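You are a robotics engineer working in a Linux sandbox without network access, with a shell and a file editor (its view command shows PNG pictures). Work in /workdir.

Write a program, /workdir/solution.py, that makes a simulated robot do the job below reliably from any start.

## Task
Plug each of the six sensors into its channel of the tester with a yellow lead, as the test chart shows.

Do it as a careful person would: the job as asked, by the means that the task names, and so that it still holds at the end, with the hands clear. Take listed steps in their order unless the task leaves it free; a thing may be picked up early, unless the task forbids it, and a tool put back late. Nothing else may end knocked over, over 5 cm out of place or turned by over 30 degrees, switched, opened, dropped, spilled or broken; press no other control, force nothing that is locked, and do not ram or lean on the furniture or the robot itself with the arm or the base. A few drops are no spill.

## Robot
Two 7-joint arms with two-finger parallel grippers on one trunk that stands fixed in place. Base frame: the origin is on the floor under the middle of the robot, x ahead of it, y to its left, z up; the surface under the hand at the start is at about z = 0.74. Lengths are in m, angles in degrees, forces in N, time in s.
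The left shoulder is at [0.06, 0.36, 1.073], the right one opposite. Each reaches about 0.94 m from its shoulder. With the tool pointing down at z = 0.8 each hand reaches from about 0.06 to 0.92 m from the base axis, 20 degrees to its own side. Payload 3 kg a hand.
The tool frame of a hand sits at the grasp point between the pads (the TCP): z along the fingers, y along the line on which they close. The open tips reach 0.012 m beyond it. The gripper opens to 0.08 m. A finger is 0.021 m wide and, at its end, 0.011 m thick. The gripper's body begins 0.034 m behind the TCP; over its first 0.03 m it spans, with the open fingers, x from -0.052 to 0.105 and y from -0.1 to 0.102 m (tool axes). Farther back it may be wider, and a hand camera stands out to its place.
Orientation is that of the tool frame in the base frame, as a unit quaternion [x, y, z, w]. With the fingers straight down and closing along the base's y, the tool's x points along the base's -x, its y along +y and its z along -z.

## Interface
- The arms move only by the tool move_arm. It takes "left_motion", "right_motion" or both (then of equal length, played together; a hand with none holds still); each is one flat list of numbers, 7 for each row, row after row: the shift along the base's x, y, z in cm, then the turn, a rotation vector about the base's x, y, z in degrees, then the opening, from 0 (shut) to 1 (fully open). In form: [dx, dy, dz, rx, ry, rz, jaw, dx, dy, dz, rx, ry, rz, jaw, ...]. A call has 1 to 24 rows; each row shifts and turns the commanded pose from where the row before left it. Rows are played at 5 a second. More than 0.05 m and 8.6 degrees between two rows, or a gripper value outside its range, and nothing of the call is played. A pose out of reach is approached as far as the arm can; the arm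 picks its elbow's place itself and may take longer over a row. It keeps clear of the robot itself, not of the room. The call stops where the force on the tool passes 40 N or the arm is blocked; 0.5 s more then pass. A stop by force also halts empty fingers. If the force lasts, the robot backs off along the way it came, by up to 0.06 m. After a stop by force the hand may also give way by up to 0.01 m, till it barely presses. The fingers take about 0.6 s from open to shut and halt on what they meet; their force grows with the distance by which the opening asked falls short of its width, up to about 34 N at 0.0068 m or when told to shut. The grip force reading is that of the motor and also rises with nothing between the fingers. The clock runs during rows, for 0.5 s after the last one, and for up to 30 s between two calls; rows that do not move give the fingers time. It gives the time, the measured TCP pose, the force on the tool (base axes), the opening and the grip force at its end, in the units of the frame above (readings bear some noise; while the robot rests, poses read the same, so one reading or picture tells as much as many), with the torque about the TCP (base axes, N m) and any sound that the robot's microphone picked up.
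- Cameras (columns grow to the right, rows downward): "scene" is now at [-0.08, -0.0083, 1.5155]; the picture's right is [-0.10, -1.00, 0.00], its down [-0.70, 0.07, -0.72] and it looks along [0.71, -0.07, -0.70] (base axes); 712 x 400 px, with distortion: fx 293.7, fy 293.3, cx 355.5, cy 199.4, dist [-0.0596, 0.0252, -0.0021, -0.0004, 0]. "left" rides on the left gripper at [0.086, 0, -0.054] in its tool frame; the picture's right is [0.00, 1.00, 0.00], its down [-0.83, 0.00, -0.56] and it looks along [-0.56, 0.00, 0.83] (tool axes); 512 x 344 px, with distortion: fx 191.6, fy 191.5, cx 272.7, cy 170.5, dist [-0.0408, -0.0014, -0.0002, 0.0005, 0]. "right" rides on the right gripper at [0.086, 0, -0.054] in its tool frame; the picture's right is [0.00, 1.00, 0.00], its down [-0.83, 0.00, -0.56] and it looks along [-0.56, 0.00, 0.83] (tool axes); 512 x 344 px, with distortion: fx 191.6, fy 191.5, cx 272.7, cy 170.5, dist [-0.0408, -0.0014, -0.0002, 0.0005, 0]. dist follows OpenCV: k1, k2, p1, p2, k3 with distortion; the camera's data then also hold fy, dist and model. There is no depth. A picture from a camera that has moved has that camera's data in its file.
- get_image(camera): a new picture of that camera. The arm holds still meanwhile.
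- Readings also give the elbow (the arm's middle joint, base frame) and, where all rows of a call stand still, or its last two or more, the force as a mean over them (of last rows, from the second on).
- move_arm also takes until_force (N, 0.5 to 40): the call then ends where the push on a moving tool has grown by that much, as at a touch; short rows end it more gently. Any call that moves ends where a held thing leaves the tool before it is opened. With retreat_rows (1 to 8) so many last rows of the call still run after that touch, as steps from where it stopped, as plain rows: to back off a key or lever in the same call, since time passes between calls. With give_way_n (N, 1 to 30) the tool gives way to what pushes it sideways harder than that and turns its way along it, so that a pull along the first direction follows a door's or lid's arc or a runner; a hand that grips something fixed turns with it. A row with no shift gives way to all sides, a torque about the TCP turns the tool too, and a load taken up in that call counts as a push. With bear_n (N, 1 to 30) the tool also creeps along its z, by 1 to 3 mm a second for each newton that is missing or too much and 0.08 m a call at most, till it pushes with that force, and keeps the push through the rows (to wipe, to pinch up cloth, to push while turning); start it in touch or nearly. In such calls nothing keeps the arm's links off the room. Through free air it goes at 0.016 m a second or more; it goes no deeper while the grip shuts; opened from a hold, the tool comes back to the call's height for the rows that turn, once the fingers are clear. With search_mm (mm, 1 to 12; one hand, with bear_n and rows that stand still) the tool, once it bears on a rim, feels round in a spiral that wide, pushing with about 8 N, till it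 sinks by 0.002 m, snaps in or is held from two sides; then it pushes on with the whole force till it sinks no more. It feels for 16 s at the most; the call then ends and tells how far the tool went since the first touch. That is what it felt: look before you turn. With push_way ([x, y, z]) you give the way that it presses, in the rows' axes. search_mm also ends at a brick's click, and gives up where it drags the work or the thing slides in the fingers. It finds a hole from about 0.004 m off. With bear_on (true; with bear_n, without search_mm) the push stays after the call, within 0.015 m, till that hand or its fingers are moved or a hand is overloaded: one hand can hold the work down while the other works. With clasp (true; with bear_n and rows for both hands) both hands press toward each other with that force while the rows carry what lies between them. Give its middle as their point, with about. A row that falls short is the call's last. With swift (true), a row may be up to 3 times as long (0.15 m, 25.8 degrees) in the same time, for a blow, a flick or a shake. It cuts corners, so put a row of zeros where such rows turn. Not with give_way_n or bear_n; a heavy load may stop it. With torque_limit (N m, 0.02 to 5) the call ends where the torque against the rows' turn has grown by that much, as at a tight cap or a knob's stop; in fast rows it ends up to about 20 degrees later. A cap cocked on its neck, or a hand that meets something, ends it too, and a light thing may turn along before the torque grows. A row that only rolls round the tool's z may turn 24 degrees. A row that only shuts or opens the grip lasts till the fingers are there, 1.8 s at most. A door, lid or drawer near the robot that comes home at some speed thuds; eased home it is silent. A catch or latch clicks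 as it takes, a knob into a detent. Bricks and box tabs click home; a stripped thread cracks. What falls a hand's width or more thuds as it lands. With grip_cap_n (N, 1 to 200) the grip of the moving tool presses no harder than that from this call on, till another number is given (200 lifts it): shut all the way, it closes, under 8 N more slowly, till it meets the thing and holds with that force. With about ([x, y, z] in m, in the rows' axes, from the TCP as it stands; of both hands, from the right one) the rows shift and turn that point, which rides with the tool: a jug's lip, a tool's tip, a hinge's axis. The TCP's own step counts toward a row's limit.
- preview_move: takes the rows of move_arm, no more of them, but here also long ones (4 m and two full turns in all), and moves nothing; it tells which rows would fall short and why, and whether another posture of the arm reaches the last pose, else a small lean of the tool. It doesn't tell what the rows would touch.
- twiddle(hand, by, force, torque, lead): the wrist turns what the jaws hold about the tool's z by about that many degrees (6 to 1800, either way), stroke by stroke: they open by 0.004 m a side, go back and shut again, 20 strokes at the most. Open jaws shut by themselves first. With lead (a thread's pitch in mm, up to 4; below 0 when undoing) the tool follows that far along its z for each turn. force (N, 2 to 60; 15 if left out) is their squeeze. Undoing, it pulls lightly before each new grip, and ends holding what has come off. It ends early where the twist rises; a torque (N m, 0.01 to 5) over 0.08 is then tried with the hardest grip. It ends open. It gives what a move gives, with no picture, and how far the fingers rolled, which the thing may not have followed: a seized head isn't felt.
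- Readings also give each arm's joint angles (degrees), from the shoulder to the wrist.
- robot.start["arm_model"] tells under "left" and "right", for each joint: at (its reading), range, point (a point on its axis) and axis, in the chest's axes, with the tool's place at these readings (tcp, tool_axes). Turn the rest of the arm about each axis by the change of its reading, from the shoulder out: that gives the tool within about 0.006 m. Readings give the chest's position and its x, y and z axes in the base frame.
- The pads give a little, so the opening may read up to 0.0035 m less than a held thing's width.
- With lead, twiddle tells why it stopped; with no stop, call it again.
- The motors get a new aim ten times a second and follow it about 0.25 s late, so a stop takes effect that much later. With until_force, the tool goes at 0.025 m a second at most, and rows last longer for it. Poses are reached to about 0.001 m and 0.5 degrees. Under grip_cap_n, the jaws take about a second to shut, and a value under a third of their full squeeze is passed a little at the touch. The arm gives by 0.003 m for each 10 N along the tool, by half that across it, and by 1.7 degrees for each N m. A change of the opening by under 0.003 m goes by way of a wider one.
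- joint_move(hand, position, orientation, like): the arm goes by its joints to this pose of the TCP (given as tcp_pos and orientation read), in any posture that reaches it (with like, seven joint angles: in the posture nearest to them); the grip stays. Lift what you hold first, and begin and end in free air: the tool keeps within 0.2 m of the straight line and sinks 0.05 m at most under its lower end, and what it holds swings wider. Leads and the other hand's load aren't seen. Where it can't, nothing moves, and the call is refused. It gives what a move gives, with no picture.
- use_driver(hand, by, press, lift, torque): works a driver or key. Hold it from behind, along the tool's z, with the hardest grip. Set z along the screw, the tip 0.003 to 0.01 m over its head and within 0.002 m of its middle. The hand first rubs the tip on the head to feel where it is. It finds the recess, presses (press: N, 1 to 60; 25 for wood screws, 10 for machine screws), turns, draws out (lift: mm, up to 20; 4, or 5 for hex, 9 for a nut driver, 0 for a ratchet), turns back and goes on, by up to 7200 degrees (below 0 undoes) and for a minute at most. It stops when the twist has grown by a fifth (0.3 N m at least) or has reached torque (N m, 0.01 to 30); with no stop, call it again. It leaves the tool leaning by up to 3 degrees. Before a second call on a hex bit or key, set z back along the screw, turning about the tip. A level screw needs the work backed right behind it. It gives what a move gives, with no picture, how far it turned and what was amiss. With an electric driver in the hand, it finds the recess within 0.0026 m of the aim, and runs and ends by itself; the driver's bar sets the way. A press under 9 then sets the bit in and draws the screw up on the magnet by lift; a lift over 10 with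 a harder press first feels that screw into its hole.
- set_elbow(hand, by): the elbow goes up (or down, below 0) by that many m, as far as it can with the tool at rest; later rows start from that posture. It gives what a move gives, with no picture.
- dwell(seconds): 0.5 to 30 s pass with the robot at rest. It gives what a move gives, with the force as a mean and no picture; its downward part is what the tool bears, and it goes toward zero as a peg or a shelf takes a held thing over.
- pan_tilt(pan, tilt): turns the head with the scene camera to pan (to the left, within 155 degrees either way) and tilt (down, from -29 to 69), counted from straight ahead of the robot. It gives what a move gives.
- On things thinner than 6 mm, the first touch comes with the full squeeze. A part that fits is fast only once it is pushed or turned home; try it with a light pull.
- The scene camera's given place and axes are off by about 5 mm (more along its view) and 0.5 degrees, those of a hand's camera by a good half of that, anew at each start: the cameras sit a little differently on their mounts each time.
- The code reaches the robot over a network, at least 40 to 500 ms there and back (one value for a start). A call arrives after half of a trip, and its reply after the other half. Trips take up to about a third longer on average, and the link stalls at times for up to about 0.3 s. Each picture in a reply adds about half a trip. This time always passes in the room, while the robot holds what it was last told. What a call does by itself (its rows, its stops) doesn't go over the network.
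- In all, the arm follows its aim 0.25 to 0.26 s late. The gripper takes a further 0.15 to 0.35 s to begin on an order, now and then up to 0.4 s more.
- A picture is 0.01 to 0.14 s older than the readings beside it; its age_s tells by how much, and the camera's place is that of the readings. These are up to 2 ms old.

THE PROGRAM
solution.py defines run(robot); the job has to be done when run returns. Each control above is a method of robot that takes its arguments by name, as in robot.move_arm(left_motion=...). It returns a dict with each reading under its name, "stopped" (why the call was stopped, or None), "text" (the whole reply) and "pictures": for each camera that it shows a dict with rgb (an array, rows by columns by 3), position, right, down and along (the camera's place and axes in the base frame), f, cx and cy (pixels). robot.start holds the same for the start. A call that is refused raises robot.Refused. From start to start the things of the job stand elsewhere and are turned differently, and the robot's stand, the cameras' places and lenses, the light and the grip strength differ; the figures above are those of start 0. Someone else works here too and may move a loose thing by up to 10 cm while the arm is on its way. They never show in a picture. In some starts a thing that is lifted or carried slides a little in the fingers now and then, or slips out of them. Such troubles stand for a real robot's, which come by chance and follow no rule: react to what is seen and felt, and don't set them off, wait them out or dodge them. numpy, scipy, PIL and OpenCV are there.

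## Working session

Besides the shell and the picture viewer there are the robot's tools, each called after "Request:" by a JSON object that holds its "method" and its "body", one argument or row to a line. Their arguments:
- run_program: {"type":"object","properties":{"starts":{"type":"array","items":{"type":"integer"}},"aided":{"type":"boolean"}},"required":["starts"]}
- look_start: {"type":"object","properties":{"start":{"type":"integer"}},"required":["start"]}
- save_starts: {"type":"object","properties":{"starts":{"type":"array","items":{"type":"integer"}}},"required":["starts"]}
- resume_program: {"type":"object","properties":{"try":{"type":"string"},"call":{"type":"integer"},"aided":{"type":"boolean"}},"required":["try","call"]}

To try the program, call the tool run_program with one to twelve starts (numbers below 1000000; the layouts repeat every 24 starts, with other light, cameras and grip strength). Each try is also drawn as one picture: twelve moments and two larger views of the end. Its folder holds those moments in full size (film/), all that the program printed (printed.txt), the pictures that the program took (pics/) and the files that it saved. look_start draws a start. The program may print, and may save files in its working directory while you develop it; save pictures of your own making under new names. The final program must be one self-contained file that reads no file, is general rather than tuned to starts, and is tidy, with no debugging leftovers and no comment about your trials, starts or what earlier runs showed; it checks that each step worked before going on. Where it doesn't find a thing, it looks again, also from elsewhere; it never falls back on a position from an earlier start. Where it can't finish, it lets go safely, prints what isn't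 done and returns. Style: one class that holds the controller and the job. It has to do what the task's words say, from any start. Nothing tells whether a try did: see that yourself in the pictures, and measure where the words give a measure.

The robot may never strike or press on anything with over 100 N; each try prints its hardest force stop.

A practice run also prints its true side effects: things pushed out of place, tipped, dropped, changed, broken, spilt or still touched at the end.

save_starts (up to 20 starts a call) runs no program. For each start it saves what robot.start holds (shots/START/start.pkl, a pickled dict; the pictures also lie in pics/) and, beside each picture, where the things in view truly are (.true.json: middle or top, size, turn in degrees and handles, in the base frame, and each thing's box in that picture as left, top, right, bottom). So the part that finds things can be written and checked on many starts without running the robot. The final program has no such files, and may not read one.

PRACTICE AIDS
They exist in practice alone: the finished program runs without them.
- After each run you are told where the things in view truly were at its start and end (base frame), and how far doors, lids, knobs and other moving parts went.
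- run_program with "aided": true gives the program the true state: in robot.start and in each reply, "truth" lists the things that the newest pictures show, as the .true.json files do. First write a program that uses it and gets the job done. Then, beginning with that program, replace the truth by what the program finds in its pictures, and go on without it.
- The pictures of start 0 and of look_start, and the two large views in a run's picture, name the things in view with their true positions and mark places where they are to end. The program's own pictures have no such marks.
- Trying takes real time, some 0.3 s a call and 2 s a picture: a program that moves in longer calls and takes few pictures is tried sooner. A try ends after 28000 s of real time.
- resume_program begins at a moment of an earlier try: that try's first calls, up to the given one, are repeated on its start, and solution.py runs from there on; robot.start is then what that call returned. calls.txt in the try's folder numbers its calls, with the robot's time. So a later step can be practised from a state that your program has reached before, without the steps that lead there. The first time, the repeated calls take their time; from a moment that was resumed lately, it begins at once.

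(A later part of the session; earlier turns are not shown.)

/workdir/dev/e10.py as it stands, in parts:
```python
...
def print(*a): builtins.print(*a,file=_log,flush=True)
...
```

View /workdir/v/a.png

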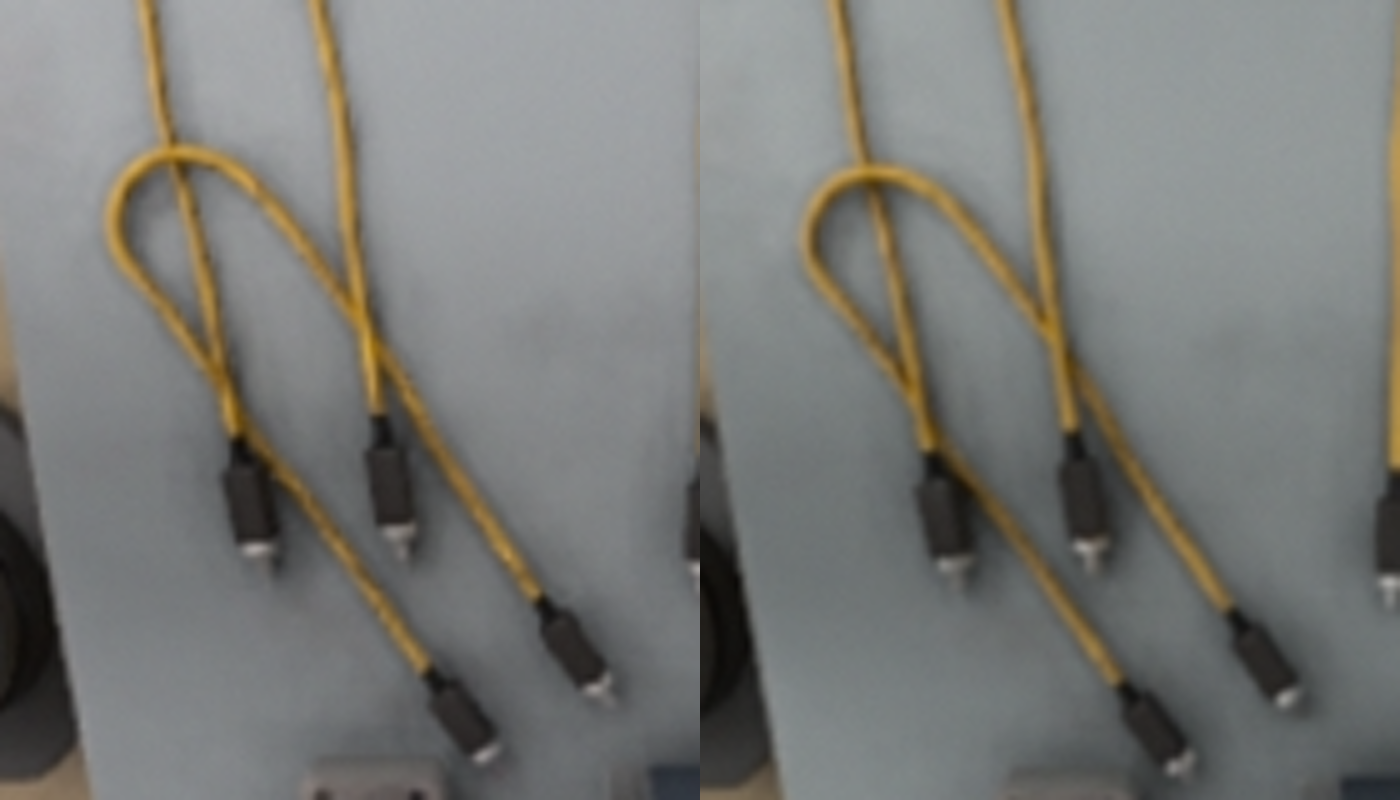

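```bash
cd /workdir; cp solution.py dev/sol_023.py; awk '{print}' runs/023_start3007/calls.txt | sed -n '100,140p' | cut -c1-110; awk '$1>228 && $1<300' runs/023_start3007/log.txt | grep -v "spot" | cut -c1-250
```

```text
100 211.0 s move_arm
101 211.1 s get_image
102 215.4 s move_arm
103 217.2 s move_arm
104 221.5 s move_arm
105 225.7 s move_arm
106 228.9 s dwell
107 229.0 s get_image
108 229.2 s get_image
109 229.5 s get_image
110 231.1 s move_arm
111 231.2 s get_image
112 235.2 s move_arm
113 235.3 s get_image
114 240.7 s move_arm
115 242.3 s move_arm
116 243.2 s move_arm
117 246.6 s move_arm
118 250.1 s move_arm
119 253.6 s move_arm
120 255.0 s move_arm
121 258.3 s move_arm
122 260.5 s move_arm
123 262.1 s move_arm
124 263.3 s move_arm
125 266.9 s move_arm
126 268.2 s move_arm
127 270.2 s move_arm
128 272.5 s move_arm
129 276.9 s move_arm
130 281.4 s move_arm
131 283.6 s move_arm
132 285.5 s move_arm
133 287.8 s move_arm
134 289.2 s move_arm
135 290.6 s move_arm
136 291.7 s move_arm
137 292.7 s move_arm
138 298.2 s move_arm
139 299.7 s move_arm
140 301.1 s move_arm
 228.9   pic 30 right []
 228.9   pic 31 right []
 228.9   pic 32 right []
 231.1    moved {'r': [0.557, 0.149, 0.945, -0.096, 65.663, -0.062]} [[-0.0, -1.0, -0.0]] [[38, 31, 17, 107, -104, 54, -50]]
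 231.1   pic 33 right []
 231.1 hanging [0.6453 0.2445 0.9239] 28.827786755590694 0.9305948442946378 [-0.0356 -0.0325 -0.9988]
 235.2    moved {'r': [0.598, 0.219, 0.93, -28.558, 65.9, -0.017]} [[0.0, 1.0, 0.0]] [[34, 42, 16, 90, -131, 28, -48]]
 235.2   pic 34 right []
 235.2 hanging [0.6353 0.2337 0.9372] 35.88170611054322 0.9096019813747859 [ 0.0492  0.0311 -0.9983]
 240.7    moved {'r': [0.631, 0.23, 0.939, -28.855, 69.27, 0.203]} [[0.0, -1.0, -1.0]] [[34, 46, 16, 82, -134, 27, -48]]
 243.2 shut right 0.0124 38.0
 243.2 == advance 2 6 ['left', 'right'] [] left {'left': {'tip': array([-0.0228,  0.    ,  0.0259]), 'tilt': 59.0, 'true': True}, 'right': {'tip': array([-0.0232, -0.    ,  0.0161]), 'tilt': 66.0, 'true': True}}
 250.1    moved {'l': [0.66, 0.26, 1.27, 235.026, -0.004, -0.256], 'r': [0.6, 0.22, 0.96, -0.096, 66.173, -0.063]} [[-0.0, 0.0, 0.0], [-0.0, 0.0, 0.0]] [[12, 12, -2, 74, 0, 94, 64], [41, 43, 17, 87, -100, 55, -60]]
 253.6    moved {'l': [0.66, 0.29, 1.25, 270.15, 58.605, 0.102], 'r': [0.6, 0.221, 0.96, -0.096, 66.173, -0.063]} [[0.0, 0.0, -0.0], [0.0, 1.0, 0.0]] [[-5, 9, -6, 92, 58, 93, 74], [41, 43, 17, 87, -100, 55, -60]]
 255.0    moved {'l': [0.74, 0.27, 1.22, 270.12, 59.078, 0.212], 'r': [0.601, 0.22, 1.021, 0.413, 65.663, -0.006]} [[0.0, 0.0, -0.0], [1.0, -0.0, 1.0]] [[-4, 24, -4, 75, 60, 92, 77], [40, 38, 19, 87, -95, 55, -66]]
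 258.3    moved {'l': [0.769, 0.035, 1.07, 270.011, 59.259, -0.472], 'r': [0.609, -0.044, 1.001, 0.096, 66.014, 0.062]} [[-0.0, -1.0, -0.0], [-0.0, 1.0, -1.0]] [[13, 38, 2, 76, 64, 66, 76], [25, 11, 9, 126, -119, 36, -42]]
 260.5    moved {'l': [0.781, 0.006, 0.875, 269.819, 59.218, 0.01], 'r': [0.62, -0.045, 0.912, -0.379, 66.015, 0.163]} [[1.0, 1.0, 0.0], [0.0, -0.0, 0.0]] [[14, 58, 5, 68, 67, 58, 65], [25, 23, 9, 123, -128, 42, -32]]
 262.1    moved {'l': [0.779, 0.005, 0.847, 270.261, 58.716, 0.132]} [[-1.0, -0.0, 0.0]] [[15, 60, 4, 67, 70, 57, 63]]
 263.3    moved {'l': [0.78, 0.006, 0.838, 269.789, 59.108, 0.12]} [[0.0, 0.0, -1.0]] [[15, 62, 4, 66, 69, 58, 62]]
 266.9   >> the left tool went since the first touch: [0.0, 0.0003, -0.0067] | heard: snap | stopped in row 3 (left hand): it sank and bears again, or is held from two sides; the commanded pose is now the measured one
 266.9 insert left 2 0 1 [ 0.1 -0.6 -8.3]
 270.2    moved {'l': [0.781, 0.064, 0.838, 269.439, 60.091, 0.325]} [[0.0, -0.0, -0.0]] [[10, 59, 4, 71, 69, 61, 58]]
 272.5    moved {'l': [0.781, 0.125, 0.961, 269.439, 60.091, 0.325]} [[-0.0, 1.0, -0.0]] [[5, 45, 2, 78, 65, 68, 63]]
 281.4    moved {'l': [0.55, 0.35, 1.1, 90.08, 14.139, -0.01]} [[0.0, -0.0, -0.0]] [[12, -10, -6, 126, -16, 67, -77]]
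 281.4 == advance 2 6 ['right'] [2] left {'left': None, 'right': {'tip': array([-0.0232, -0.    ,  0.0161]), 'tilt': 66.0, 'true': True}}
 283.6    moved {'r': [0.594, 0.091, 0.905, -0.096, 65.76, -0.062]} [[0.0, 1.0, 0.0]] [[34, 33, 14, 110, -113, 50, -43]]
 285.5    moved {'r': [0.594, 0.089, 0.834, -0.096, 66.331, -0.063]} [[0.0, -1.0, -1.0]] [[36, 41, 13, 107, -118, 53, -36]]
 287.8    moved {'r': [0.626, 0.09, 0.833, -0.096, 65.76, -0.062]} [[-1.0, -1.0, -0.0]] [[34, 44, 12, 102, -118, 50, -39]]
 289.2   >> stopped in row 4 (right hand): the force on the tool changed by as much as was asked; the commanded pose now lies on the row's line, as far along as the tool got
 290.6    moved {'r': [0.646, 0.09, 0.834, 0.509, 66.427, 0.059]} [[2.0, -0.0, 0.0]] [[34, 46, 11, 98, -118, 49, -40]]
 291.7    moved {'r': [0.646, 0.09, 0.834, 0.0, 66.173, 0.0]} [[2.0, -0.0, 0.0]] [[34, 46, 11, 98, -119, 49, -40]]
 292.7    moved {'r': [0.646, 0.09, 0.834, -0.38, 66.332, 0.162]} [[1.0, -0.0, 0.0]] [[34, 46, 11, 98, -119, 48, -39]]
 298.2   >> the right tool went since the first touch: [0.0012, 0.0008, -0.0035] | stopped in row 3 (right hand): it sank and bears again, or is held from two sides; the commanded pose is now the measured one
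 298.2 insert right 6 0 0 [2.3 0.4 0.2]
 299.7    moved {'r': [0.647, 0.09, 0.849, -0.221, 65.76, 0.13]} [[1.0, -0.0, -0.0]] [[33, 44, 11, 99, -118, 47, -41]]
```

```bash
cd /workdir; cat > solution.py <<'E'
import pickle
def run(robot):
    for cam in ("right","left"):
        r=robot.get_image(camera=cam)
        print(r["right_tcp_pos"], r["right_orientation"], r["right_gripper_width"])
        print([t for t in r["truth"] if t["name"]=="test plug" and t["centre"][2]>0.83])
        pickle.dump((r["pictures"][cam],),open(f"p_{cam}.pkl","wb"))
E
```

```text
(no output)
```

Request:
{"method": "resume_program", "body": {
  "try": "023_start3007",
  "call": 132,
  "aided": true
}}

```text
start 3007: the program crashed; ended at 283 s after 1 calls; force stops 0; side effects: tw lead a is still touched; picture: runs/024_start3007/film.png
truly, at the start (base frame, m): test lead middle [0.624, 0.328, 0.743]; test plug middle [0.614, 0.209, 0.747], turned 89.0 degrees; test plug middle [0.662, 0.215, 0.747], turned 96.0 degrees; test lead middle [0.639, 0.243, 0.744]; test plug middle [0.684, 0.132, 0.747], turned 81.0 degrees; test plug middle [0.724, 0.158, 0.747], turned 23.0 degrees; test lead middle [0.79, 0.32, 0.743]; test plug middle [0.767, 0.202, 0.747], turned 97.0 degrees; test plug middle [0.815, 0.203, 0.747], turned 76.0 degrees; test lead middle [0.648, -0.411, 0.743]; test plug middle [0.616, -0.296, 0.747], turned -80.0 degrees; test plug middle [0.664, -0.293, 0.747], turned -99.0 degrees; test lead middle [0.732, -0.341, 0.743]; test plug middle [0.699, -0.226, 0.747], turned -80.0 degrees; test plug middle [0.747, -0.223, 0.747], turned -99.0 degrees; test lead middle [0.871, -0.334, 0.743]
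truly, at the end (base frame, m): test lead middle [0.669, 0.362, 0.765]; test plug middle [0.629, 0.241, 0.747], turned -14.0 degrees; test plug middle [0.665, 0.261, 0.752], turned -7.0 degrees; test lead middle [0.686, 0.024, 0.828]; test plug middle [0.607, 0.088, 0.831], turned -89.0 degrees; test plug middle [0.78, -0.006, 0.817], turned -91.0 degrees; test lead middle [0.79, 0.32, 0.743]; test plug middle [0.767, 0.202, 0.747], turned 97.0 degrees; test plug middle [0.815, 0.203, 0.747], turned 76.0 degrees; test lead middle [0.717, -0.098, 0.814]; test plug middle [0.65, -0.15, 0.817], turned 91.0 degrees; test plug middle [0.78, -0.054, 0.817], turned 91.0 degrees; test lead middle [0.732, -0.341, 0.743]; test plug middle [0.699, -0.226, 0.747], turned -80.0 degrees; test plug middle [0.747, -0.223, 0.747], turned -99.0 degrees; test lead middle [0.871, -0.334, 0.743]
Traceback (most recent call last):
  File "solution.py", line 5, in run
    print(r["right_tcp_pos"], r["right_orientation"], r["right_gripper_width"])
          ~^^^^^^^^^^^^^^^^^
KeyError: 'right_tcp_pos'
```

```bash
cd /workdir; ls; ls dev dev/p; wc -l dev/p/*; cat dev/build.py
```

```text
MUJOCO_LOG.TXT
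dev
pics
runs
shots
solution.py
start0
v
dev:
base.py
build.py
cases.py
crop.py
e1.py
e10.py
e2.py
e3.py
e4.py
e5.py
e6.py
e7.py
e8.py
e9.py
geo.py
k1.py
kin.py
lay.py
mont.py
mp.py
mq.py
off.py
p
p_022
r1.py
r2.py
r3.py
rod.py
sm.py
sm2.py
sol_022.py
sol_023.py
t1.py
t10.py
t11.py
t12.py
t13.py
t14.py
t15.py
t16.py
t17.py
t18.py
t19.py
t2.py
t20.py
t3.py
t4.py
t5.py
t6.py
t7.py
t8.py
t9.py

dev/p:
00_head.py
05_control.py
08_debug.py
10_view.py
20_sockets.py
30_chart.py
40_plugs.py
50_room.py
60_job.py
  125 dev/p/00_head.py
  117 dev/p/05_control.py
   27 dev/p/08_debug.py
   23 dev/p/10_view.py
   80 dev/p/20_sockets.py
   93 dev/p/30_chart.py
  135 dev/p/40_plugs.py
   38 dev/p/50_room.py
  443 dev/p/60_job.py
 1081 total
import sys,re,glob
final='final' in sys.argv
parts=sorted(glob.glob('/workdir/dev/p/*.py'))
src=''.join(open(p).read() for p in parts if not(final and 'debug' in p))
if final: src=re.sub(r'(?m)^\s*self\.note\w*\(.*\n','',src)
compile(src,'solution.py','exec')
open('/workdir/solution.py','w').write(src); print(len(src.split('\n')),'lines')
```

```bash
cd /workdir/dev/p; cat 00_head.py 05_control.py 08_debug.py 10_view.py
```

```text
"""Wires six sensors to the channels of a tester, as the test chart shows.

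For each lead one hand lifts a plug off the table, the other hand takes the plug that then hangs
below it, and the two plug their ends into the channel and the sensor.
"""
import itertools

import cv2
import numpy as np
from scipy import ndimage
from scipy.optimize import least_squares, linear_sum_assignment
from scipy.spatial.transform import Rotation

HANDS = ("left", "right")
OTHER = {"left": "right", "right": "left"}
SIDE = {"left": 1, "right": -1}
X, Y, Z = np.eye(3)
FLIP = np.diag([1.0, -1, -1])

# Sizes of the parts (m).
TABLE = 0.74
SOCKET_HEIGHT = 0.061
PITCH = 0.048
PLUG_HALF = 0.025
BODY_HALF = 0.0063
LEAD_WIDTH = 0.0475

# Corners of a plug's bevelled body, of its boot and of the first bit of cable, with z along the pin (m).
RING = np.array([(np.cos(a), np.sin(a), 0) for a in np.arange(12) * np.pi / 6])
BODY = np.array([np.multiply(signs, (0.0051, 0.0051, 0.0117) + bevel) - 0.0009 * Z
                 for signs in itertools.product((-1, 1), repeat=3) for bevel in 0.0012 * np.eye(3)])
BOOT = np.r_[0.004 * RING - 0.0138 * Z, 0.0025 * RING - 0.0237 * Z]
CABLE = np.r_[0.0021 * RING - 0.0237 * Z, 0.0021 * RING - 0.046 * Z]

# Leeway of a plug's fitted pose along and about the base's axes (mm, degrees).
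LYING = (9, 9, 0.01, 0.01, 0.01, 20)
HANGING = (9, 9, 9, 4, 4, 40)

# Tilts of a hand that holds a plug upright: at the tester and at the sensors.
SIDE_TILT = 59
FRONT_TILT = 66

# Gap between the fingers as they come down on a lying plug (m).
PICK_OPENING = 0.025

# The arms' posture at rest, with the wrist bent down (degrees).
HOME_JOINTS = [6, -10, 0, 126, -15, 66, -77]

HUES = {"red": 0, "yellow": 44, "green": 135, "blue": 220, "purple": 280}


def unit(v):
    v = np.asarray(v, float)
    return v / np.linalg.norm(v, axis=-1, keepdims=True)


def turn(axis, degrees):
    return Rotation.from_rotvec(np.asarray(axis, float) * degrees, degrees=True).as_matrix()


def heading(degrees):
    return turn(Z, degrees)[:, 0]


def bearing(v):
    return np.degrees(np.arctan2(v[1], v[0]))


def wrap(degrees, period=360):
    return (degrees + period / 2) % period - period / 2


def to_pixels(view, points):
    """Columns and rows at which a view shows points of the base frame."""
    c = (np.asarray(points, float) - view["place"]) @ view["axes"]
    depth = np.maximum(c[..., 2], 1e-3)
    x, y = c[..., 0] / depth, c[..., 1] / depth
    k1, k2, p1, p2, k3 = view["dist"]
    r = np.minimum(x * x + y * y, 4.0)
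    gain = 1 + r * (k1 + r * (k2 + r * k3))
    u = view["f"] * (x * gain + 2 * p1 * x * y + p2 * (r + 2 * x * x)) + view["cx"]
    v = view["fy"] * (y * gain + p1 * (r + 2 * y * y) + 2 * p2 * x * y) + view["cy"]
    return np.stack([u, v], -1)


def to_rays(view, pixels):
    matrix = np.array([[view["f"], 0, view["cx"]], [0, view["fy"], view["cy"]], [0, 0, 1]])
    flat = cv2.undistortPointsIter(np.asarray(pixels, float).reshape(-1, 1, 2), matrix, np.asarray(view["dist"], float),
                                   None, None, (3, 30, 1e-9)).reshape(-1, 2)
    return unit(np.c_[flat, np.ones(len(flat))] @ view["axes"].T)


def sample(view, image, points, outside=0.0):
    """Values of an image of this view at points of the base frame."""
    pixels = to_pixels(view, points).astype(np.float32)
    shape = pixels.shape[:-1]
    pixels = pixels.reshape(-1, 2)
    count = len(pixels)
    pixels = np.resize(pixels, (-(-count // 512), 512, 2))
    values = cv2.remap(image, pixels, None, cv2.INTER_LINEAR, borderValue=(outside,) * 3)
    return values.reshape(-1, *image.shape[2:])[:count].reshape(*shape, *image.shape[2:])


def grid(middle, half_rows, half_columns, step, down=-X, right=-Y):
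    """Points of a plane, laid out as a picture; level planes have ahead at the top."""
    rows, columns = (np.arange(-round(h / step), round(h / step) + 1) * step for h in (half_rows, half_columns))
    return np.asarray(middle) + rows[:, None, None] * down + columns[None, :, None] * right


def match(image, template):
    pad = template.shape[0] // 2
    image = cv2.copyMakeBorder(image.astype(np.float32), pad, pad, pad, pad, cv2.BORDER_REPLICATE)
    return cv2.matchTemplate(image, template.astype(np.float32), cv2.TM_CCOEFF_NORMED)


def peaks(score, spacing, floor):
    rows, columns = np.nonzero((score == ndimage.maximum_filter(score, spacing)) & (score > floor))
    return sorted(zip(rows, columns), key=lambda at: -score[at])


def colour_name(rgb):
    hue, saturation, _ = cv2.cvtColor(np.float32([[rgb]]), cv2.COLOR_RGB2HSV)[0, 0]
    return "white" if saturation < 0.3 else min(HUES, key=lambda name: abs(wrap(hue - HUES[name])))


class Wiring:
    """The controller and the job.

    A pose is x, y, z, yaw, tilt and roll. At yaw 0 the hand's camera is ahead of the fingers, and yaw turns it toward
    the hand's own side; tilt swings the fingers from straight down toward the camera's side. Sockets 0 to 5 are the
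    tester's and 6 to 11 the sensors', each from left to right. A step that fails raises RuntimeError.
    """

    def __init__(self, robot):
        self.robot = robot
        self.now = robot.start
        self.jaw = dict.fromkeys(HANDS, 1.0)
        self.grip = dict.fromkeys(HANDS)
        self.seat = {hand: np.zeros(6) for hand in HANDS}
        self.table_colour = {}
        self.sockets = self.board = self.upper = None
        self.seated = {}
        self.route = []
        self.missed = []
        self.heard = []
        self.setbacks = 0

    # ---- Arms

    def pose(self, hand):
        axes = Rotation.from_quat(self.now[hand + "_orientation"]).as_matrix()
        yaw, roll, tilt = Rotation.from_matrix(axes @ FLIP).as_euler("ZXY", degrees=True)
        return np.r_[self.now[hand + "_tcp_pos"], wrap(SIDE[hand] * yaw - 118) + 118, -tilt, roll]

    @staticmethod
    def tool_axes(hand, pose):
        return Rotation.from_euler("ZXY", (SIDE[hand] * pose[3], pose[5], -pose[4]), degrees=True).as_matrix() @ FLIP

    def width(self, hand):
        return self.now[hand + "_gripper_width"]

    def take_reply(self, reply):
        """Keeps the readings and sounds of a reply and checks that the held plugs are still there."""
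        self.now = {**self.now, **reply}
        self.note_reply(reply)
        for line in reply["text"].splitlines():
            if line.startswith("heard:"):
                self.heard += line[6:].replace(",", " ").split()
        stopped = reply.get("stopped") or ""
        lost = [hand for hand in HANDS if self.grip[hand]
                and (self.width(hand) < 0.0008 or "left the tool" in stopped and f"{hand} hand" in stopped)]
        for hand in HANDS:
            if hand in lost:
                self.grip[hand] = None
            elif self.grip[hand] and self.width(hand) < 0.0095:
                self.grip[hand]["true"] = False
        if lost:
            raise RuntimeError(f"a plug slipped out of the {lost[0]} hand")

    def play(self, rows, **options):
        motions = {hand + "_motion": [float(value) for row in rows[hand] for value in (*row, self.jaw[hand])] for hand in rows}
        self.take_reply(self.robot.move_arm(**motions, **options))

    def rows_along(self, hand, poses):
        axes = [self.tool_axes(hand, pose) for pose in poses]
        return [np.r_[100 * (poses[k + 1][:3] - poses[k][:3]), Rotation.from_matrix(axes[k + 1] @ axes[k].T).as_rotvec(degrees=True)]
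                for k in range(len(poses) - 1)]

    def move(self, goals, step=0.045, least=1, **options):
        """Takes the hands smoothly to their poses in at least so many rows; tells whether they got there."""
        starts = {hand: self.pose(hand) for hand in goals}
        ways = {hand: np.r_[goal, np.zeros(6 - len(goal))] - starts[hand] for hand, goal in goals.items()}
        count = 1.6 * max(max(np.linalg.norm(way[:3]) / step, np.linalg.norm(way[3:]) / 8) for way in ways.values())
        calls = int(count // 24) + 1
        ease = 0.5 - 0.5 * np.cos(np.linspace(0, np.pi, max(int(count / calls) + 1, least) + 1))
        for call in range(calls):
            shares = (call + ease[:, None]) / calls
            self.play({hand: self.rows_along(hand, starts[hand] + shares * ways[hand]) for hand in goals}, **options)
            if self.now["stopped"]:
                return False
        errors = [self.pose(hand) - starts[hand] - ways[hand] for hand in goals]
        self.note("   moved", {h[0]: np.round(self.pose(h), 3).tolist() for h in goals}, [np.round(e[:3] * 1000).tolist() for e in errors], [np.round(self.now[h + "_joint angles"]).astype(int).tolist() for h in goals])
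        return all(np.linalg.norm(error[:3]) < 0.02 and np.linalg.norm(error[3:]) < 6 for error in errors)

    def go(self, goals, **options):
        if not self.move(goals, **options) and not self.move(goals, **{**options, "step": 0.015}):
            raise RuntimeError("an arm can't get to its place")

    def settle(self, hand, goal):
        """Takes out what is left of the way to a pose."""
        for _ in range(2):
            if np.linalg.norm(self.pose(hand)[:3] - goal[:3]) > 0.001:
                self.move({hand: goal}, step=0.005, least=2)

    def shifted(self, hand, shift):
        return self.pose(hand) + np.r_[shift, 0, 0, 0]

    def hold_still(self, hand, rows, **options):
        self.play({hand: np.zeros((rows, 6))}, **options)

    def set_jaw(self, hand, opening):
        self.grip[hand] = None
        self.jaw[hand] = opening / 0.08
        self.hold_still(hand, 2)

    def shut_on_plug(self, hand, tip, tilt, true=True):
        """Shuts the fingers on a plug whose pin ends at tip and stands upright at that tilt of the hand."""
        self.set_jaw(hand, 0)
        self.hold_still(hand, 1)
        self.note("shut", hand, self.width(hand), self.now[hand + "_finger_force"])
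        if not 0.0105 < self.width(hand) < 0.0148:
            return False
        pose = self.pose(hand)
        self.grip[hand] = {"tip": (tip - pose[:3]) @ self.tool_axes(hand, pose) * (1, 0, 1), "tilt": tilt, "true": true}
        return True

    def can_reach(self, hand, goal):
        rows = self.rows_along(hand, np.linspace(self.pose(hand), goal, 7))
        reply = self.robot.preview_move(**{hand + "_motion": [float(value) for row in rows for value in (*row, self.jaw[hand])]})
        self.note("preview", reply["text"][:200])
        return "fall short" not in reply["text"]

    def note(self, *a):
        if not hasattr(self, "logf"):
            self.logf = open("log.txt", "w"); self.npic = 0; self.ncall = 0
            np.set_printoptions(precision=4, suppress=True, linewidth=200, legacy="1.25")
        print("%6.1f" % self.now["time"], *a, file=self.logf, flush=True)
        if str(a[0]).startswith("!!"): print("%.0f" % self.now["time"], *a)

    def note_reply(self, reply):
        extra = [l for l in reply["text"].split("\n") if not l.startswith(("left_", "right_", "time", "chest", "head", "left joints", "right joints", "stops so far"))]
        if extra and not reply.get("pictures"): self.note("  >>", " | ".join(extra)[:330])

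    def note_look(self, camera, reply):
        import pickle
        self.note("  pic", getattr(self, "npic", 0), camera, [(t["centre"], t["yaw"], t["tilt"]) for t in reply.get("truth") or [] if t["name"] == "test plug" and t["centre"][2] > 0.85])
        pickle.dump((reply["pictures"][camera], {k: v for k, v in self.now.items() if k not in ("pictures", "truth")}, reply.get("truth"), dict(self.seat), dict(self.table_colour), self.sockets), open("p%03d.pkl" % self.npic, "wb"))
        self.npic += 1
        self.truth = reply.get("truth")

    def note_held(self, hand):
        if not self.robot.start.get("truth"): return
        self.look(hand)
        pose = self.pose(hand); R = self.tool_axes(hand, pose); g = self.grip[hand]
        up = np.array([np.sin(np.radians(g["tilt"])), 0, -np.cos(np.radians(g["tilt"]))])
        mine = pose[:3] + R @ (g["tip"] + 0.025 * up)
        t = min([t for t in self.truth if t["name"] == "test plug"], key=lambda t: np.linalg.norm(t["centre"] - mine), default=None)
        if t: self.note("HELD", hand, "true-mine", ((t["centre"] - mine) * 1000).round(1), "tilt", t["tilt"], "yaw", t["yaw"])

    # ---- Pictures

    def placed(self, view):
        """Sets a view's place and axes from its given ones and the camera's fitted seat (mm, degrees)."""
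        seat = self.seat.get(view["camera"], np.zeros(6))
        given = np.column_stack([view["right"], view["down"], view["along"]])
        view["place"] = view["position"] + given @ seat[:3] / 1000
        view["axes"] = given @ turn(seat[3:], 1)
        return view

    def make_view(self, camera, picture):
        return self.placed({**picture, "camera": camera, "rgb": np.float32(picture["rgb"])})

    def look(self, camera):
        reply = self.robot.get_image(camera=camera)
        self.note_look(camera, reply)
        self.take_reply(reply)
        return self.make_view(camera, reply["pictures"][camera])

    def look_with_both(self, ahead, outward, height, yaw, tilt):
        self.go({hand: np.r_[self.beside(hand, ahead, outward, height), yaw, tilt] for hand in HANDS})
        return [self.look(hand) for hand in HANDS]
```

```bash
cd /workdir/dev/p; cat 20_sockets.py 30_chart.py
```

```text
    # ---- Sockets

    @staticmethod
    def socket_template(kind, step):
        reach, hole, rim = (0.016, 0.0033, 0.012) if kind == "channel" else (0.0065, 0.0038, 1.0)
        radius = np.linalg.norm(grid([0, 0, 0], reach, reach, step), axis=-1)
        return cv2.GaussianBlur(np.float32((radius > hole) & (radius < rim)), None, 0.0012 / step)

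    def socket_score(self, view, kind, points, step):
        patch = sample(view, view["rgb"], points)
        return match(patch.mean(-1) if kind == "channel" else patch.max(-1), self.socket_template(kind, step)), patch

    def find_sockets(self, view):
        """The tester's six rings and the row of sensors before them, each from left to right."""
        step = 0.0015
        points = grid([0.72, 0, TABLE + SOCKET_HEIGHT], 0.27, 0.36, step)
        score, patch = self.socket_score(view, "channel", points, step)
        rings = np.array([points[at] for at in peaks(score, 15, 0.7)[:12]]).reshape(-1, 3)
        steps = np.arange(6)[:, None] / 5
        rows = [a + steps * (b - a) for a in rings for b in rings
                if a[1] > b[1] and abs(np.linalg.norm(b - a) / (5 * PITCH) - 1) < 0.1]
        rows = [row for row in rows if np.linalg.norm(row[:, None] - rings, axis=-1).min(1).max() < 0.004]
        if not rows:
            return None
        channels = rows[0]
        along = unit(channels[5] - channels[0])
        front = np.cross(along, Z)
        score, patch = self.socket_score(view, "sensor", grid(channels.mean(0) + 0.14 * front, 0.09, 0.18, step, front, along), step)
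        score = ndimage.maximum_filter(score, 3) + 3 * ndimage.uniform_filter(np.ptp(patch, axis=-1), 9) / patch.mean()
        pitch = np.linalg.norm(channels[5] - channels[0]) / 5 / step
        comb = sum(ndimage.shift(score, (0, -(k - 2.5) * pitch), order=1) for k in range(6))
        row, column = np.unravel_index(comb.argmax(), comb.shape)
        shift = (0.05 + row * step) * front + (column * step - 0.18) * along
        return np.vstack([channels, channels + shift]) if comb.max() > 6 else None

    def sight_socket(self, view, index, reach):
        """The pixel at which a view shows this socket, if it does so clearly."""
        kind = "channel" if index < 6 else "sensor"
        sight = self.sockets[index] - view["place"]
        if np.linalg.norm(sight) > 0.48 or unit(sight)[2] > -0.55:
            return None
        step = 0.0004
        points = grid(self.sockets[index], 0.016 + reach, 0.016 + reach, step)
        score, _ = self.socket_score(view, kind, points, step)
        score[np.linalg.norm(points - self.sockets[index], axis=-1) > reach] = 0
        if score.max() < 0.88:
            return None
        weight = np.maximum(score - 0.95 * score.max(), 0)
        return to_pixels(view, np.tensordot(weight, points, 2) / weight.sum())

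    def adjust(self, views):
        """Fits the sockets and the seats of both hand cameras to all views together."""
        for reach in (0.008, 0.003):
            sights = [(view, {k: self.sight_socket(view, k, reach) for k in range(12)}) for view in views]
            sights = [(view, {k: pixel for k, pixel in seen.items() if pixel is not None}) for view, seen in sights]
            sights = [(view, list(seen), np.array(list(seen.values()))) for view, seen in sights if seen]
            guess = self.sockets

            def misfit(x):
                self.seat = dict(zip(HANDS, x[:12].reshape(2, 6)))
                self.sockets = guess + x[12:].reshape(12, 3) / 1000
                errors = [(to_pixels(self.placed(view), self.sockets[seen]) - pixels).ravel() / 0.25 for view, seen, pixels in sights]
                bends = [np.diff(row, 2, axis=0).ravel() / 0.0004 for row in (self.sockets[:6], self.sockets[6:])]
                return np.concatenate(errors + bends + [x[:12] / np.tile([1.7, 1.7, 5, 0.2, 0.2, 0.25], 2), x[12:] / 20])

            start = np.r_[self.seat["left"], self.seat["right"], np.zeros(36)]
            errors = misfit(least_squares(misfit, start, loss="soft_l1", f_scale=2).x)
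        counts = np.bincount([k for _, seen, _ in sights for k in seen], minlength=12)
        self.note("adjust", counts, np.median(np.abs(errors)), np.abs(errors).max(), self.seat, self.sockets[[0, 5, 6, 11]])
        return min(counts[:6].sum(), counts[6:].sum()) >= 14 and np.median(np.abs(errors)) < 1.5

    def read_sensors(self, views):
        """The colours of the sensors, from left to right."""
        rim = 0.0072 * np.array([heading(a) for a in range(0, 360, 20)])
        colours = []
        for view in views:
            white = np.median(sample(view, view["rgb"], self.sockets[:6, None] + rim), (0, 1))
            colours.append(np.median(sample(view, view["rgb"], self.sockets[6:, None] + rim), 1) / white)
        return [colour_name(rgb) for rgb in np.median(colours, 0)]

    # ---- Chart

    @staticmethod
    def swatch_pixels(view):
        """Middles of the small, square, strongly coloured patches in a view, by colour."""
        rgb = cv2.GaussianBlur(view["rgb"], None, 0.7)
        grey = rgb[rgb.mean(-1) > np.median(rgb.mean(-1))]
        rgb = rgb / np.median(grey, 0)
        labels, count = ndimage.label(np.ptp(rgb, axis=-1) > 0.42 * rgb.max(-1))
        found = []
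        for k in 1 + np.nonzero(np.bincount(labels.ravel())[1:] > 100)[0]:
            pixels = np.float32(np.argwhere(labels == k)[:, ::-1])
            sides = np.add(cv2.minAreaRect(pixels)[1], 1)
            if len(pixels) > 0.75 * sides.prod() and sides.max() < min(2 * sides.min(), 60):
                found.append((colour_name(np.median(rgb[labels == k], 0)), pixels.mean(0)))
        return found

    @staticmethod
    def triangulate(sights):
        """The point nearest to the rays of (view, pixel) pairs, and how far they miss it."""
        across = [np.eye(3) - np.outer(ray, ray) for ray in (to_rays(view, pixel)[0] for view, pixel in sights)]
        point = np.linalg.solve(sum(across), sum(m @ view["place"] for m, (view, _) in zip(across, sights)))
        return point, max(np.linalg.norm(m @ (point - view["place"])) for m, (view, _) in zip(across, sights))

    @staticmethod
    def read_digits(glyphs):
        """The digits 1 to 6, each used once, that fit six ink pictures best, and the worst fit."""
        def boxed(ink):
            x, y, width, height = cv2.boundingRect(np.uint8(ink > 0.5 * ink.max()))
            ink = cv2.resize(np.float32(ink[y:y + height, x:x + width]), (20, 30), interpolation=cv2.INTER_AREA)
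            ink = cv2.GaussianBlur(ink, None, 1.2).ravel()
            return unit(ink - ink.mean())

        models = [[boxed(cv2.putText(np.zeros((120, 120), np.uint8), str(digit), (15, 100), font, 3.5, 255, weight))
                   for font in (cv2.FONT_HERSHEY_SIMPLEX, cv2.FONT_HERSHEY_DUPLEX, cv2.FONT_HERSHEY_COMPLEX) for weight in (12, 18)]
                  for digit in range(1, 7)]
        fit = np.einsum("gp,dmp->gdm", [boxed(glyph) for glyph in glyphs], models).max(-1)
        rows, digits = linear_sum_assignment(-fit)
        return (digits + 1).tolist(), fit[rows, digits].min()

    def read_channels(self, views):
        """The numbers printed behind the tester's sockets, from left to right."""
        along = unit(self.sockets[5] - self.sockets[0])
        front = np.cross(along, Z)
        glyphs = []
        for socket in self.sockets[:6]:
            view = min(views, key=lambda v: np.linalg.norm(v["place"] - socket))
            patch = sample(view, view["rgb"], grid(socket - 0.036 * front, 0.019, 0.018, 0.0005, front, along)).mean(-1)
            glyphs.append(np.maximum(patch - np.median(patch), 0))
        return self.read_digits(glyphs)

    def read_chart(self, views):
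        """The channel for each colour, from two views; also notes where the board stands."""
        spots = {}
        for name, first in self.swatch_pixels(views[0]):
            for other, second in self.swatch_pixels(views[1]):
                point, miss = self.triangulate([(views[0], first), (views[1], second)])
                if name == other and miss < 0.002 and point[2] > TABLE:
                    spots[name] = point
        if len(spots) < len(HUES):
            return None
        column = np.array(sorted(spots.values(), key=lambda point: -point[2]))
        down = unit(column[-1] - column[0])
        pitch = np.median(np.linalg.norm(np.diff(column, axis=0), axis=1))
        step = pitch / 48

        def agreement(right):
            points = grid(column.mean(0) + 4 * pitch * right, 2.5 * pitch, 4.8 * pitch, 4 * step, down, right)
            faces = [sample(view, view["rgb"], points).mean(-1) for view in views]
            a, b = (cv2.GaussianBlur(face, None, 0.8) - cv2.GaussianBlur(face, None, 3) for face in faces)
            return (a * b).sum()

        level = unit(np.cross(Z, down)) if abs(down[2]) < 0.995 else -Y
        right = max((turn(down, a) @ level for a in np.arange(-8, 8.1, 0.5)), key=agreement)
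        slots = {name: round((point - column[0]) @ down / pitch) for name, point in spots.items()}
        readings = []
        for first in range(max(slots.values()) - 5, 1):
            rows = range(first, first + 6)
            glyphs = []
            for row in rows:
                points = grid(column[0] + pitch * (row * down + 8.33 * right), 0.48 * pitch, 0.45 * pitch, step, down, right)
                patch = np.mean([sample(view, view["rgb"], points).mean(-1) for view in views], 0)
                glyphs.append(np.maximum(np.percentile(patch, 70) - patch, 1e-6))
            digits, fit = self.read_digits(glyphs)
            names = {row: "white" for row in rows} | {row: name for name, row in slots.items()}
            readings.append((fit, {names[row]: digit for row, digit in zip(rows, digits)}, first))
        fit, chart, first = max(readings, key=lambda reading: reading[0], default=(0, {}, 0))
        if fit < 0.4 or len(chart) < 6:
            return None
        middle = column[0] + pitch * ((first + 2.2) * down + 4 * right)
        self.board = middle, np.column_stack([down, right, np.cross(down, right)]), np.array([3.9 * pitch, 5.1 * pitch, 0.004])
        return chart
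```

```bash
cd /workdir/dev/p; cat 40_plugs.py 50_room.py
```

```text
    # ---- Plugs

    def learn_table(self, view):
        points = grid(self.beside(view["camera"], 0, 0.28, TABLE), 0.1, 0.1, 0.005)
        self.table_colour[view["camera"]] = np.median(sample(view, view["rgb"], points), (0, 1))

    def tones(self, view):
        """Two images from 0 to 1: how black and how yellow a view is, next to the table."""
        if "black" not in view:
            rgb = cv2.GaussianBlur(view["rgb"], None, 0.5) / np.float32(self.table_colour[view["camera"]])
            red, green, blue = rgb.transpose(2, 0, 1)
            level = rgb.max(-1)
            around = np.clip(cv2.medianBlur(np.uint8(np.clip(level * 100, 0, 255)), 71) / np.float32(100), 0.7, 1.15)
            view["black"] = np.clip((0.75 - level / around) / 0.3, 0, 1)
            yellow = (np.minimum(red, 1.3 * green) - blue) / (red + 0.15)
            view["yellow"] = np.clip((yellow - 0.5 * cv2.morphologyEx(yellow, cv2.MORPH_OPEN, np.ones((21, 21))) - 0.1) / 0.45, 0, 1)
        return view["black"], view["yellow"]

    def plug_score(self, view, centres, pins, cable):
        """How well plugs with these centres and pin directions explain a view; cable lists where the lead must show."""
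        black, yellow = self.tones(view)
        centres, pins = np.broadcast_arrays(centres, pins)
        sides = unit(np.cross(pins, centres - view["place"]))

        def mean(image, alongs, asides):
            return np.mean([sample(view, image, centres + a * pins + b * sides) for a in alongs for b in asides], 0)

        body = mean(black, (-0.011, -0.001, 0.008), (-0.004, 0.004)) * 0.75 + mean(black, (-0.019,), (0,)) * 0.25
        around = mean(black, (-0.008, 0.006), (-0.014, 0.014)) + mean(black, (0.024, 0.03), (-0.005, 0.005))
        return np.minimum(body - 0.6 * around, 1.2 * mean(yellow, -np.array(cable), (0,)))

    def plug_misfit(self, view, pixels, centre, axes):
        """What is left of the black and the yellow at these pixels once the plug is drawn over them."""
        def outline(corners):
            hull = cv2.convexHull(np.float32(to_pixels(view, centre + corners @ axes.T)))[:, 0]
            edges = np.roll(hull, -1, 0) - hull
            normals = edges[:, ::-1] * [1, -1] / (np.linalg.norm(edges, axis=1)[:, None] + 1e-9)
            return 0.5 - 0.5 * np.tanh((pixels @ normals.T - (hull * normals).sum(1)).max(1) / 0.8)

        body, boot, cable = outline(BODY), outline(BOOT), outline(CABLE)
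        black, yellow = (image[pixels[:, 1], pixels[:, 0]] for image in self.tones(view))
        dark = np.maximum(body, boot) * (1 - cable)
        return np.r_[black - dark, yellow - cable], np.r_[dark, cable]

    def fit_plug(self, views, centre, axes, freedom):
        """Refines a plug's centre and axes (z along the pin); freedom gives the leeway in mm and degrees of the base frame."""
        def pose(x):
            return centre + x[:3] / 1000, turn(x[3:], 1) @ axes

        freedom = np.asarray(freedom, float)
        patches = []
        for view in views:
            mask = np.zeros(view["rgb"].shape[:2], np.uint8)
            ends = to_pixels(view, centre + np.outer([-0.032, 0.008], axes[:, 2])).round().astype(int)
            width = 0.03 * view["f"] / ((centre - view["place"]) @ view["axes"][:, 2])
            cv2.line(mask, *map(tuple, ends.tolist()), 1, int(np.clip(width, 5, 80)))
            patches.append(np.argwhere(mask)[:, ::-1])
        x = np.zeros(6)

        def misfit(x):
            return np.concatenate([self.plug_misfit(v, p, *pose(x))[0] for v, p in zip(views, patches)] + [x / freedom])

        def slopes(x):
            return np.column_stack([(misfit(x + step) - misfit(x - step)) / (2 * step.sum()) for step in np.diag([0.2] * 3 + [1.0] * 3)])

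        x = least_squares(misfit, x, slopes, max_nfev=15, xtol=1e-3, ftol=1e-4).x
        fits = []
        for view, pixels in zip(views, patches):
            left, drawn = self.plug_misfit(view, pixels, *pose(x))
            fits.append(1 - (np.abs(left) * drawn).sum() / drawn.sum() if drawn.sum() > 20 else 0.0)
        return (*pose(x), min(fits))

    def find_lying(self, view):
        """The plugs that lie on the table on the side of this view's hand."""
        points = grid(self.beside(view["camera"], 0.03, 0.27, TABLE + BODY_HALF), 0.27, 0.32, 0.0015)
        black = cv2.blur(sample(view, self.tones(view)[0], points), (5, 5))
        centres = points[(black > 0.55) & (self.clearance(points) > 0.004)]
        if not len(centres):
            return []
        around = sample(view, view["rgb"], centres[:, None] + 0.02 * np.array([heading(a) for a in range(0, 360, 20)]))
        around = around / self.table_colour[view["camera"]]
        centres = centres[((np.ptp(around, axis=-1) < 0.22 * around.max(-1)) & (around.max(-1) > 0.62)).mean(1) > 0.35]
        if not len(centres):
            return []
        pins = np.array([heading(a) for a in range(0, 360, 5)])
        score = self.plug_score(view, centres[:, None], pins, (0.029, 0.034, 0.039, 0.044))
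        best, plugs = score.max(1), []
        while best.max() > 0.55:
            k = best.argmax()
            pin = pins[score[k].argmax()]
            centre, axes, fit = self.fit_plug([view], centres[k], np.column_stack([Z, np.cross(pin, Z), pin]), LYING)
            if fit > 0.6 and all(np.linalg.norm(centre - plug["centre"]) > 0.011 for plug in plugs):
                plugs.append({"centre": centre, "axes": axes, "pin": axes[:, 2], "score": best[k]})
            offsets = centres - centres[k]
            best[(np.abs(offsets @ pin) < 0.026) & (np.abs(np.cross(offsets, pin)[:, 2]) < 0.01)] = 0
        return plugs

    def spot_hanging(self, view, expected):
        """Where a view shows a plug that hangs near this place, taken to be at that height."""
        points = grid(expected, 0.13, 0.13, 0.002).reshape(-1, 3)
        points = points[sample(view, self.tones(view)[0], points) > 0.6]
        if not len(points):
            return None
        pins = unit([(a, b, -1) for a in (-0.25, 0, 0.25) for b in np.linspace(-0.3, 0.3, 9)])
        score = self.plug_score(view, points[:, None], pins, (0.03, 0.037, 0.044, 0.052, 0.06)).max(1)
        score -= 1.5 * np.linalg.norm(points - expected, axis=1)
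        self.note("spot", score.max(), points[score.argmax()])
        return points[score.argmax()] if score.max() > 0.45 else None

    def locate_hanging(self, views, spot):
        """Centre, axes and fit of a hanging plug that the first view shows in the direction of spot."""
        line = spot + np.arange(-0.06, 0.06, 0.001)[:, None] * unit(spot - views[0]["place"])
        pins = unit([(a, b, -1) for a in np.linspace(-0.6, 0.6, 11) for b in np.linspace(-0.6, 0.6, 11)])
        score = sum(self.plug_score(view, line[:, None], pins, (0.028, 0.032, 0.036)) for view in views) - 0.3 * pins[:, 2]
        place, pin = np.unravel_index(ndimage.uniform_filter1d(score, 5, axis=0).argmax(), score.shape)
        return self.fit_hanging(views, line[place], Rotation.align_vectors(pins[[pin]], [-Z])[0].as_matrix() @ FLIP)

    def fit_hanging(self, views, centre, axes):
        centre, axes, _ = self.fit_plug(views, centre, axes, HANGING)
        return max((self.fit_plug(views, centre, axes @ turn(Z, roll), HANGING) for roll in (-20, 20)), key=lambda fit: fit[2])

    @staticmethod
    def far_plugs(hand, plugs):
        """Which of these lying plugs have the other end of their lead beside them, toward the robot."""
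        def gap(pair):
            far, near = (plugs[k] for k in pair)
            beside = far["centre"] + LEAD_WIDTH * SIDE[hand] * np.cross(far["pin"], Z)
            return np.linalg.norm(near["centre"] - beside) + 0.03 * np.linalg.norm(near["pin"] - far["pin"])

        pairs = []
        for pair in sorted(itertools.permutations(range(len(plugs)), 2), key=gap):
            if gap(pair) < 0.035 and not any(set(pair) & set(other) for other in pairs):
                pairs.append(pair)
        return [far for far, _ in pairs]

    # ---- Room

    def beside(self, hand, ahead, outward, height):
        """A point given from the middle between tester and sensors, outward to this hand's side."""
        middle = self.sockets.mean(0)
        return np.array([middle[0] + ahead, middle[1] + SIDE[hand] * outward, height])

    def obstacles(self):
        """Boxes (middle, axes, half sizes) around the tester, the sensors, the seated plugs and the chart."""
        along = unit(self.sockets[5] - self.sockets[0])
        axes = np.column_stack([np.cross(Z, along), -along, Z])
        boxes = [(self.sockets[:6].mean(0) + axes @ (0.022, 0, -0.031), axes, (0.051, 0.148, 0.031)),
                 (self.sockets[6:].mean(0) - 0.031 * Z, axes, (0.013, 0.133, 0.031)),
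                 (self.sockets[6:].mean(0) - 0.054 * Z, axes, (0.024, 0.152, 0.008)), self.board]
        return boxes + [(self.sockets[k] + 0.025 * Z, axes, (0.008, 0.008, 0.025)) for k in self.seated]

    def clearance(self, points, boxes=None):
        gaps = [np.linalg.norm(np.maximum(np.abs((points - middle) @ axes) - half, 0), axis=-1)
                for middle, axes, half in boxes or self.obstacles()]
        return np.min(gaps, 0)

    @staticmethod
    def hand_points(opening):
        """Points on the fingers and on the rest of a hand, in its tool frame."""
        fingers = [(x, s * (opening / 2 + y), z) for x in (-0.0105, 0.0105) for s in (-1, 1)
                   for y, z in ((0, 0.012), (0.009, 0.012), (0.014, -0.008), (0.026, -0.03))]
        body = [(x, y, z) for x in (-0.032, 0, 0.032) for y in np.linspace(-0.1, 0.1, 15) for z in (-0.034, -0.065, -0.1)]
        body += [(x, y, z) for x, z, half in ((-0.052, -0.045, 0.04), (0.098, -0.048, 0.015), (0.105, -0.07, 0.015)) for y in (-half, 0, half)]
        body += [(*(0.055 * heading(a)[:2]), z) for a in range(0, 360, 30) for z in (-0.12, -0.17, -0.22)]
        return np.array(fingers), np.array(body)

    @staticmethod
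    def stretch(hand, point, axes):
        """How far the wrist is from the shoulder with the tool at this pose."""
        arm = point - 0.207 * axes[:, 2] - (0.06, 0.36 * SIDE[hand], 1.073)
        along = arm @ axes[:, 2]
        return np.hypot(along, np.linalg.norm(arm - along * axes[:, 2]) - 0.088)
```

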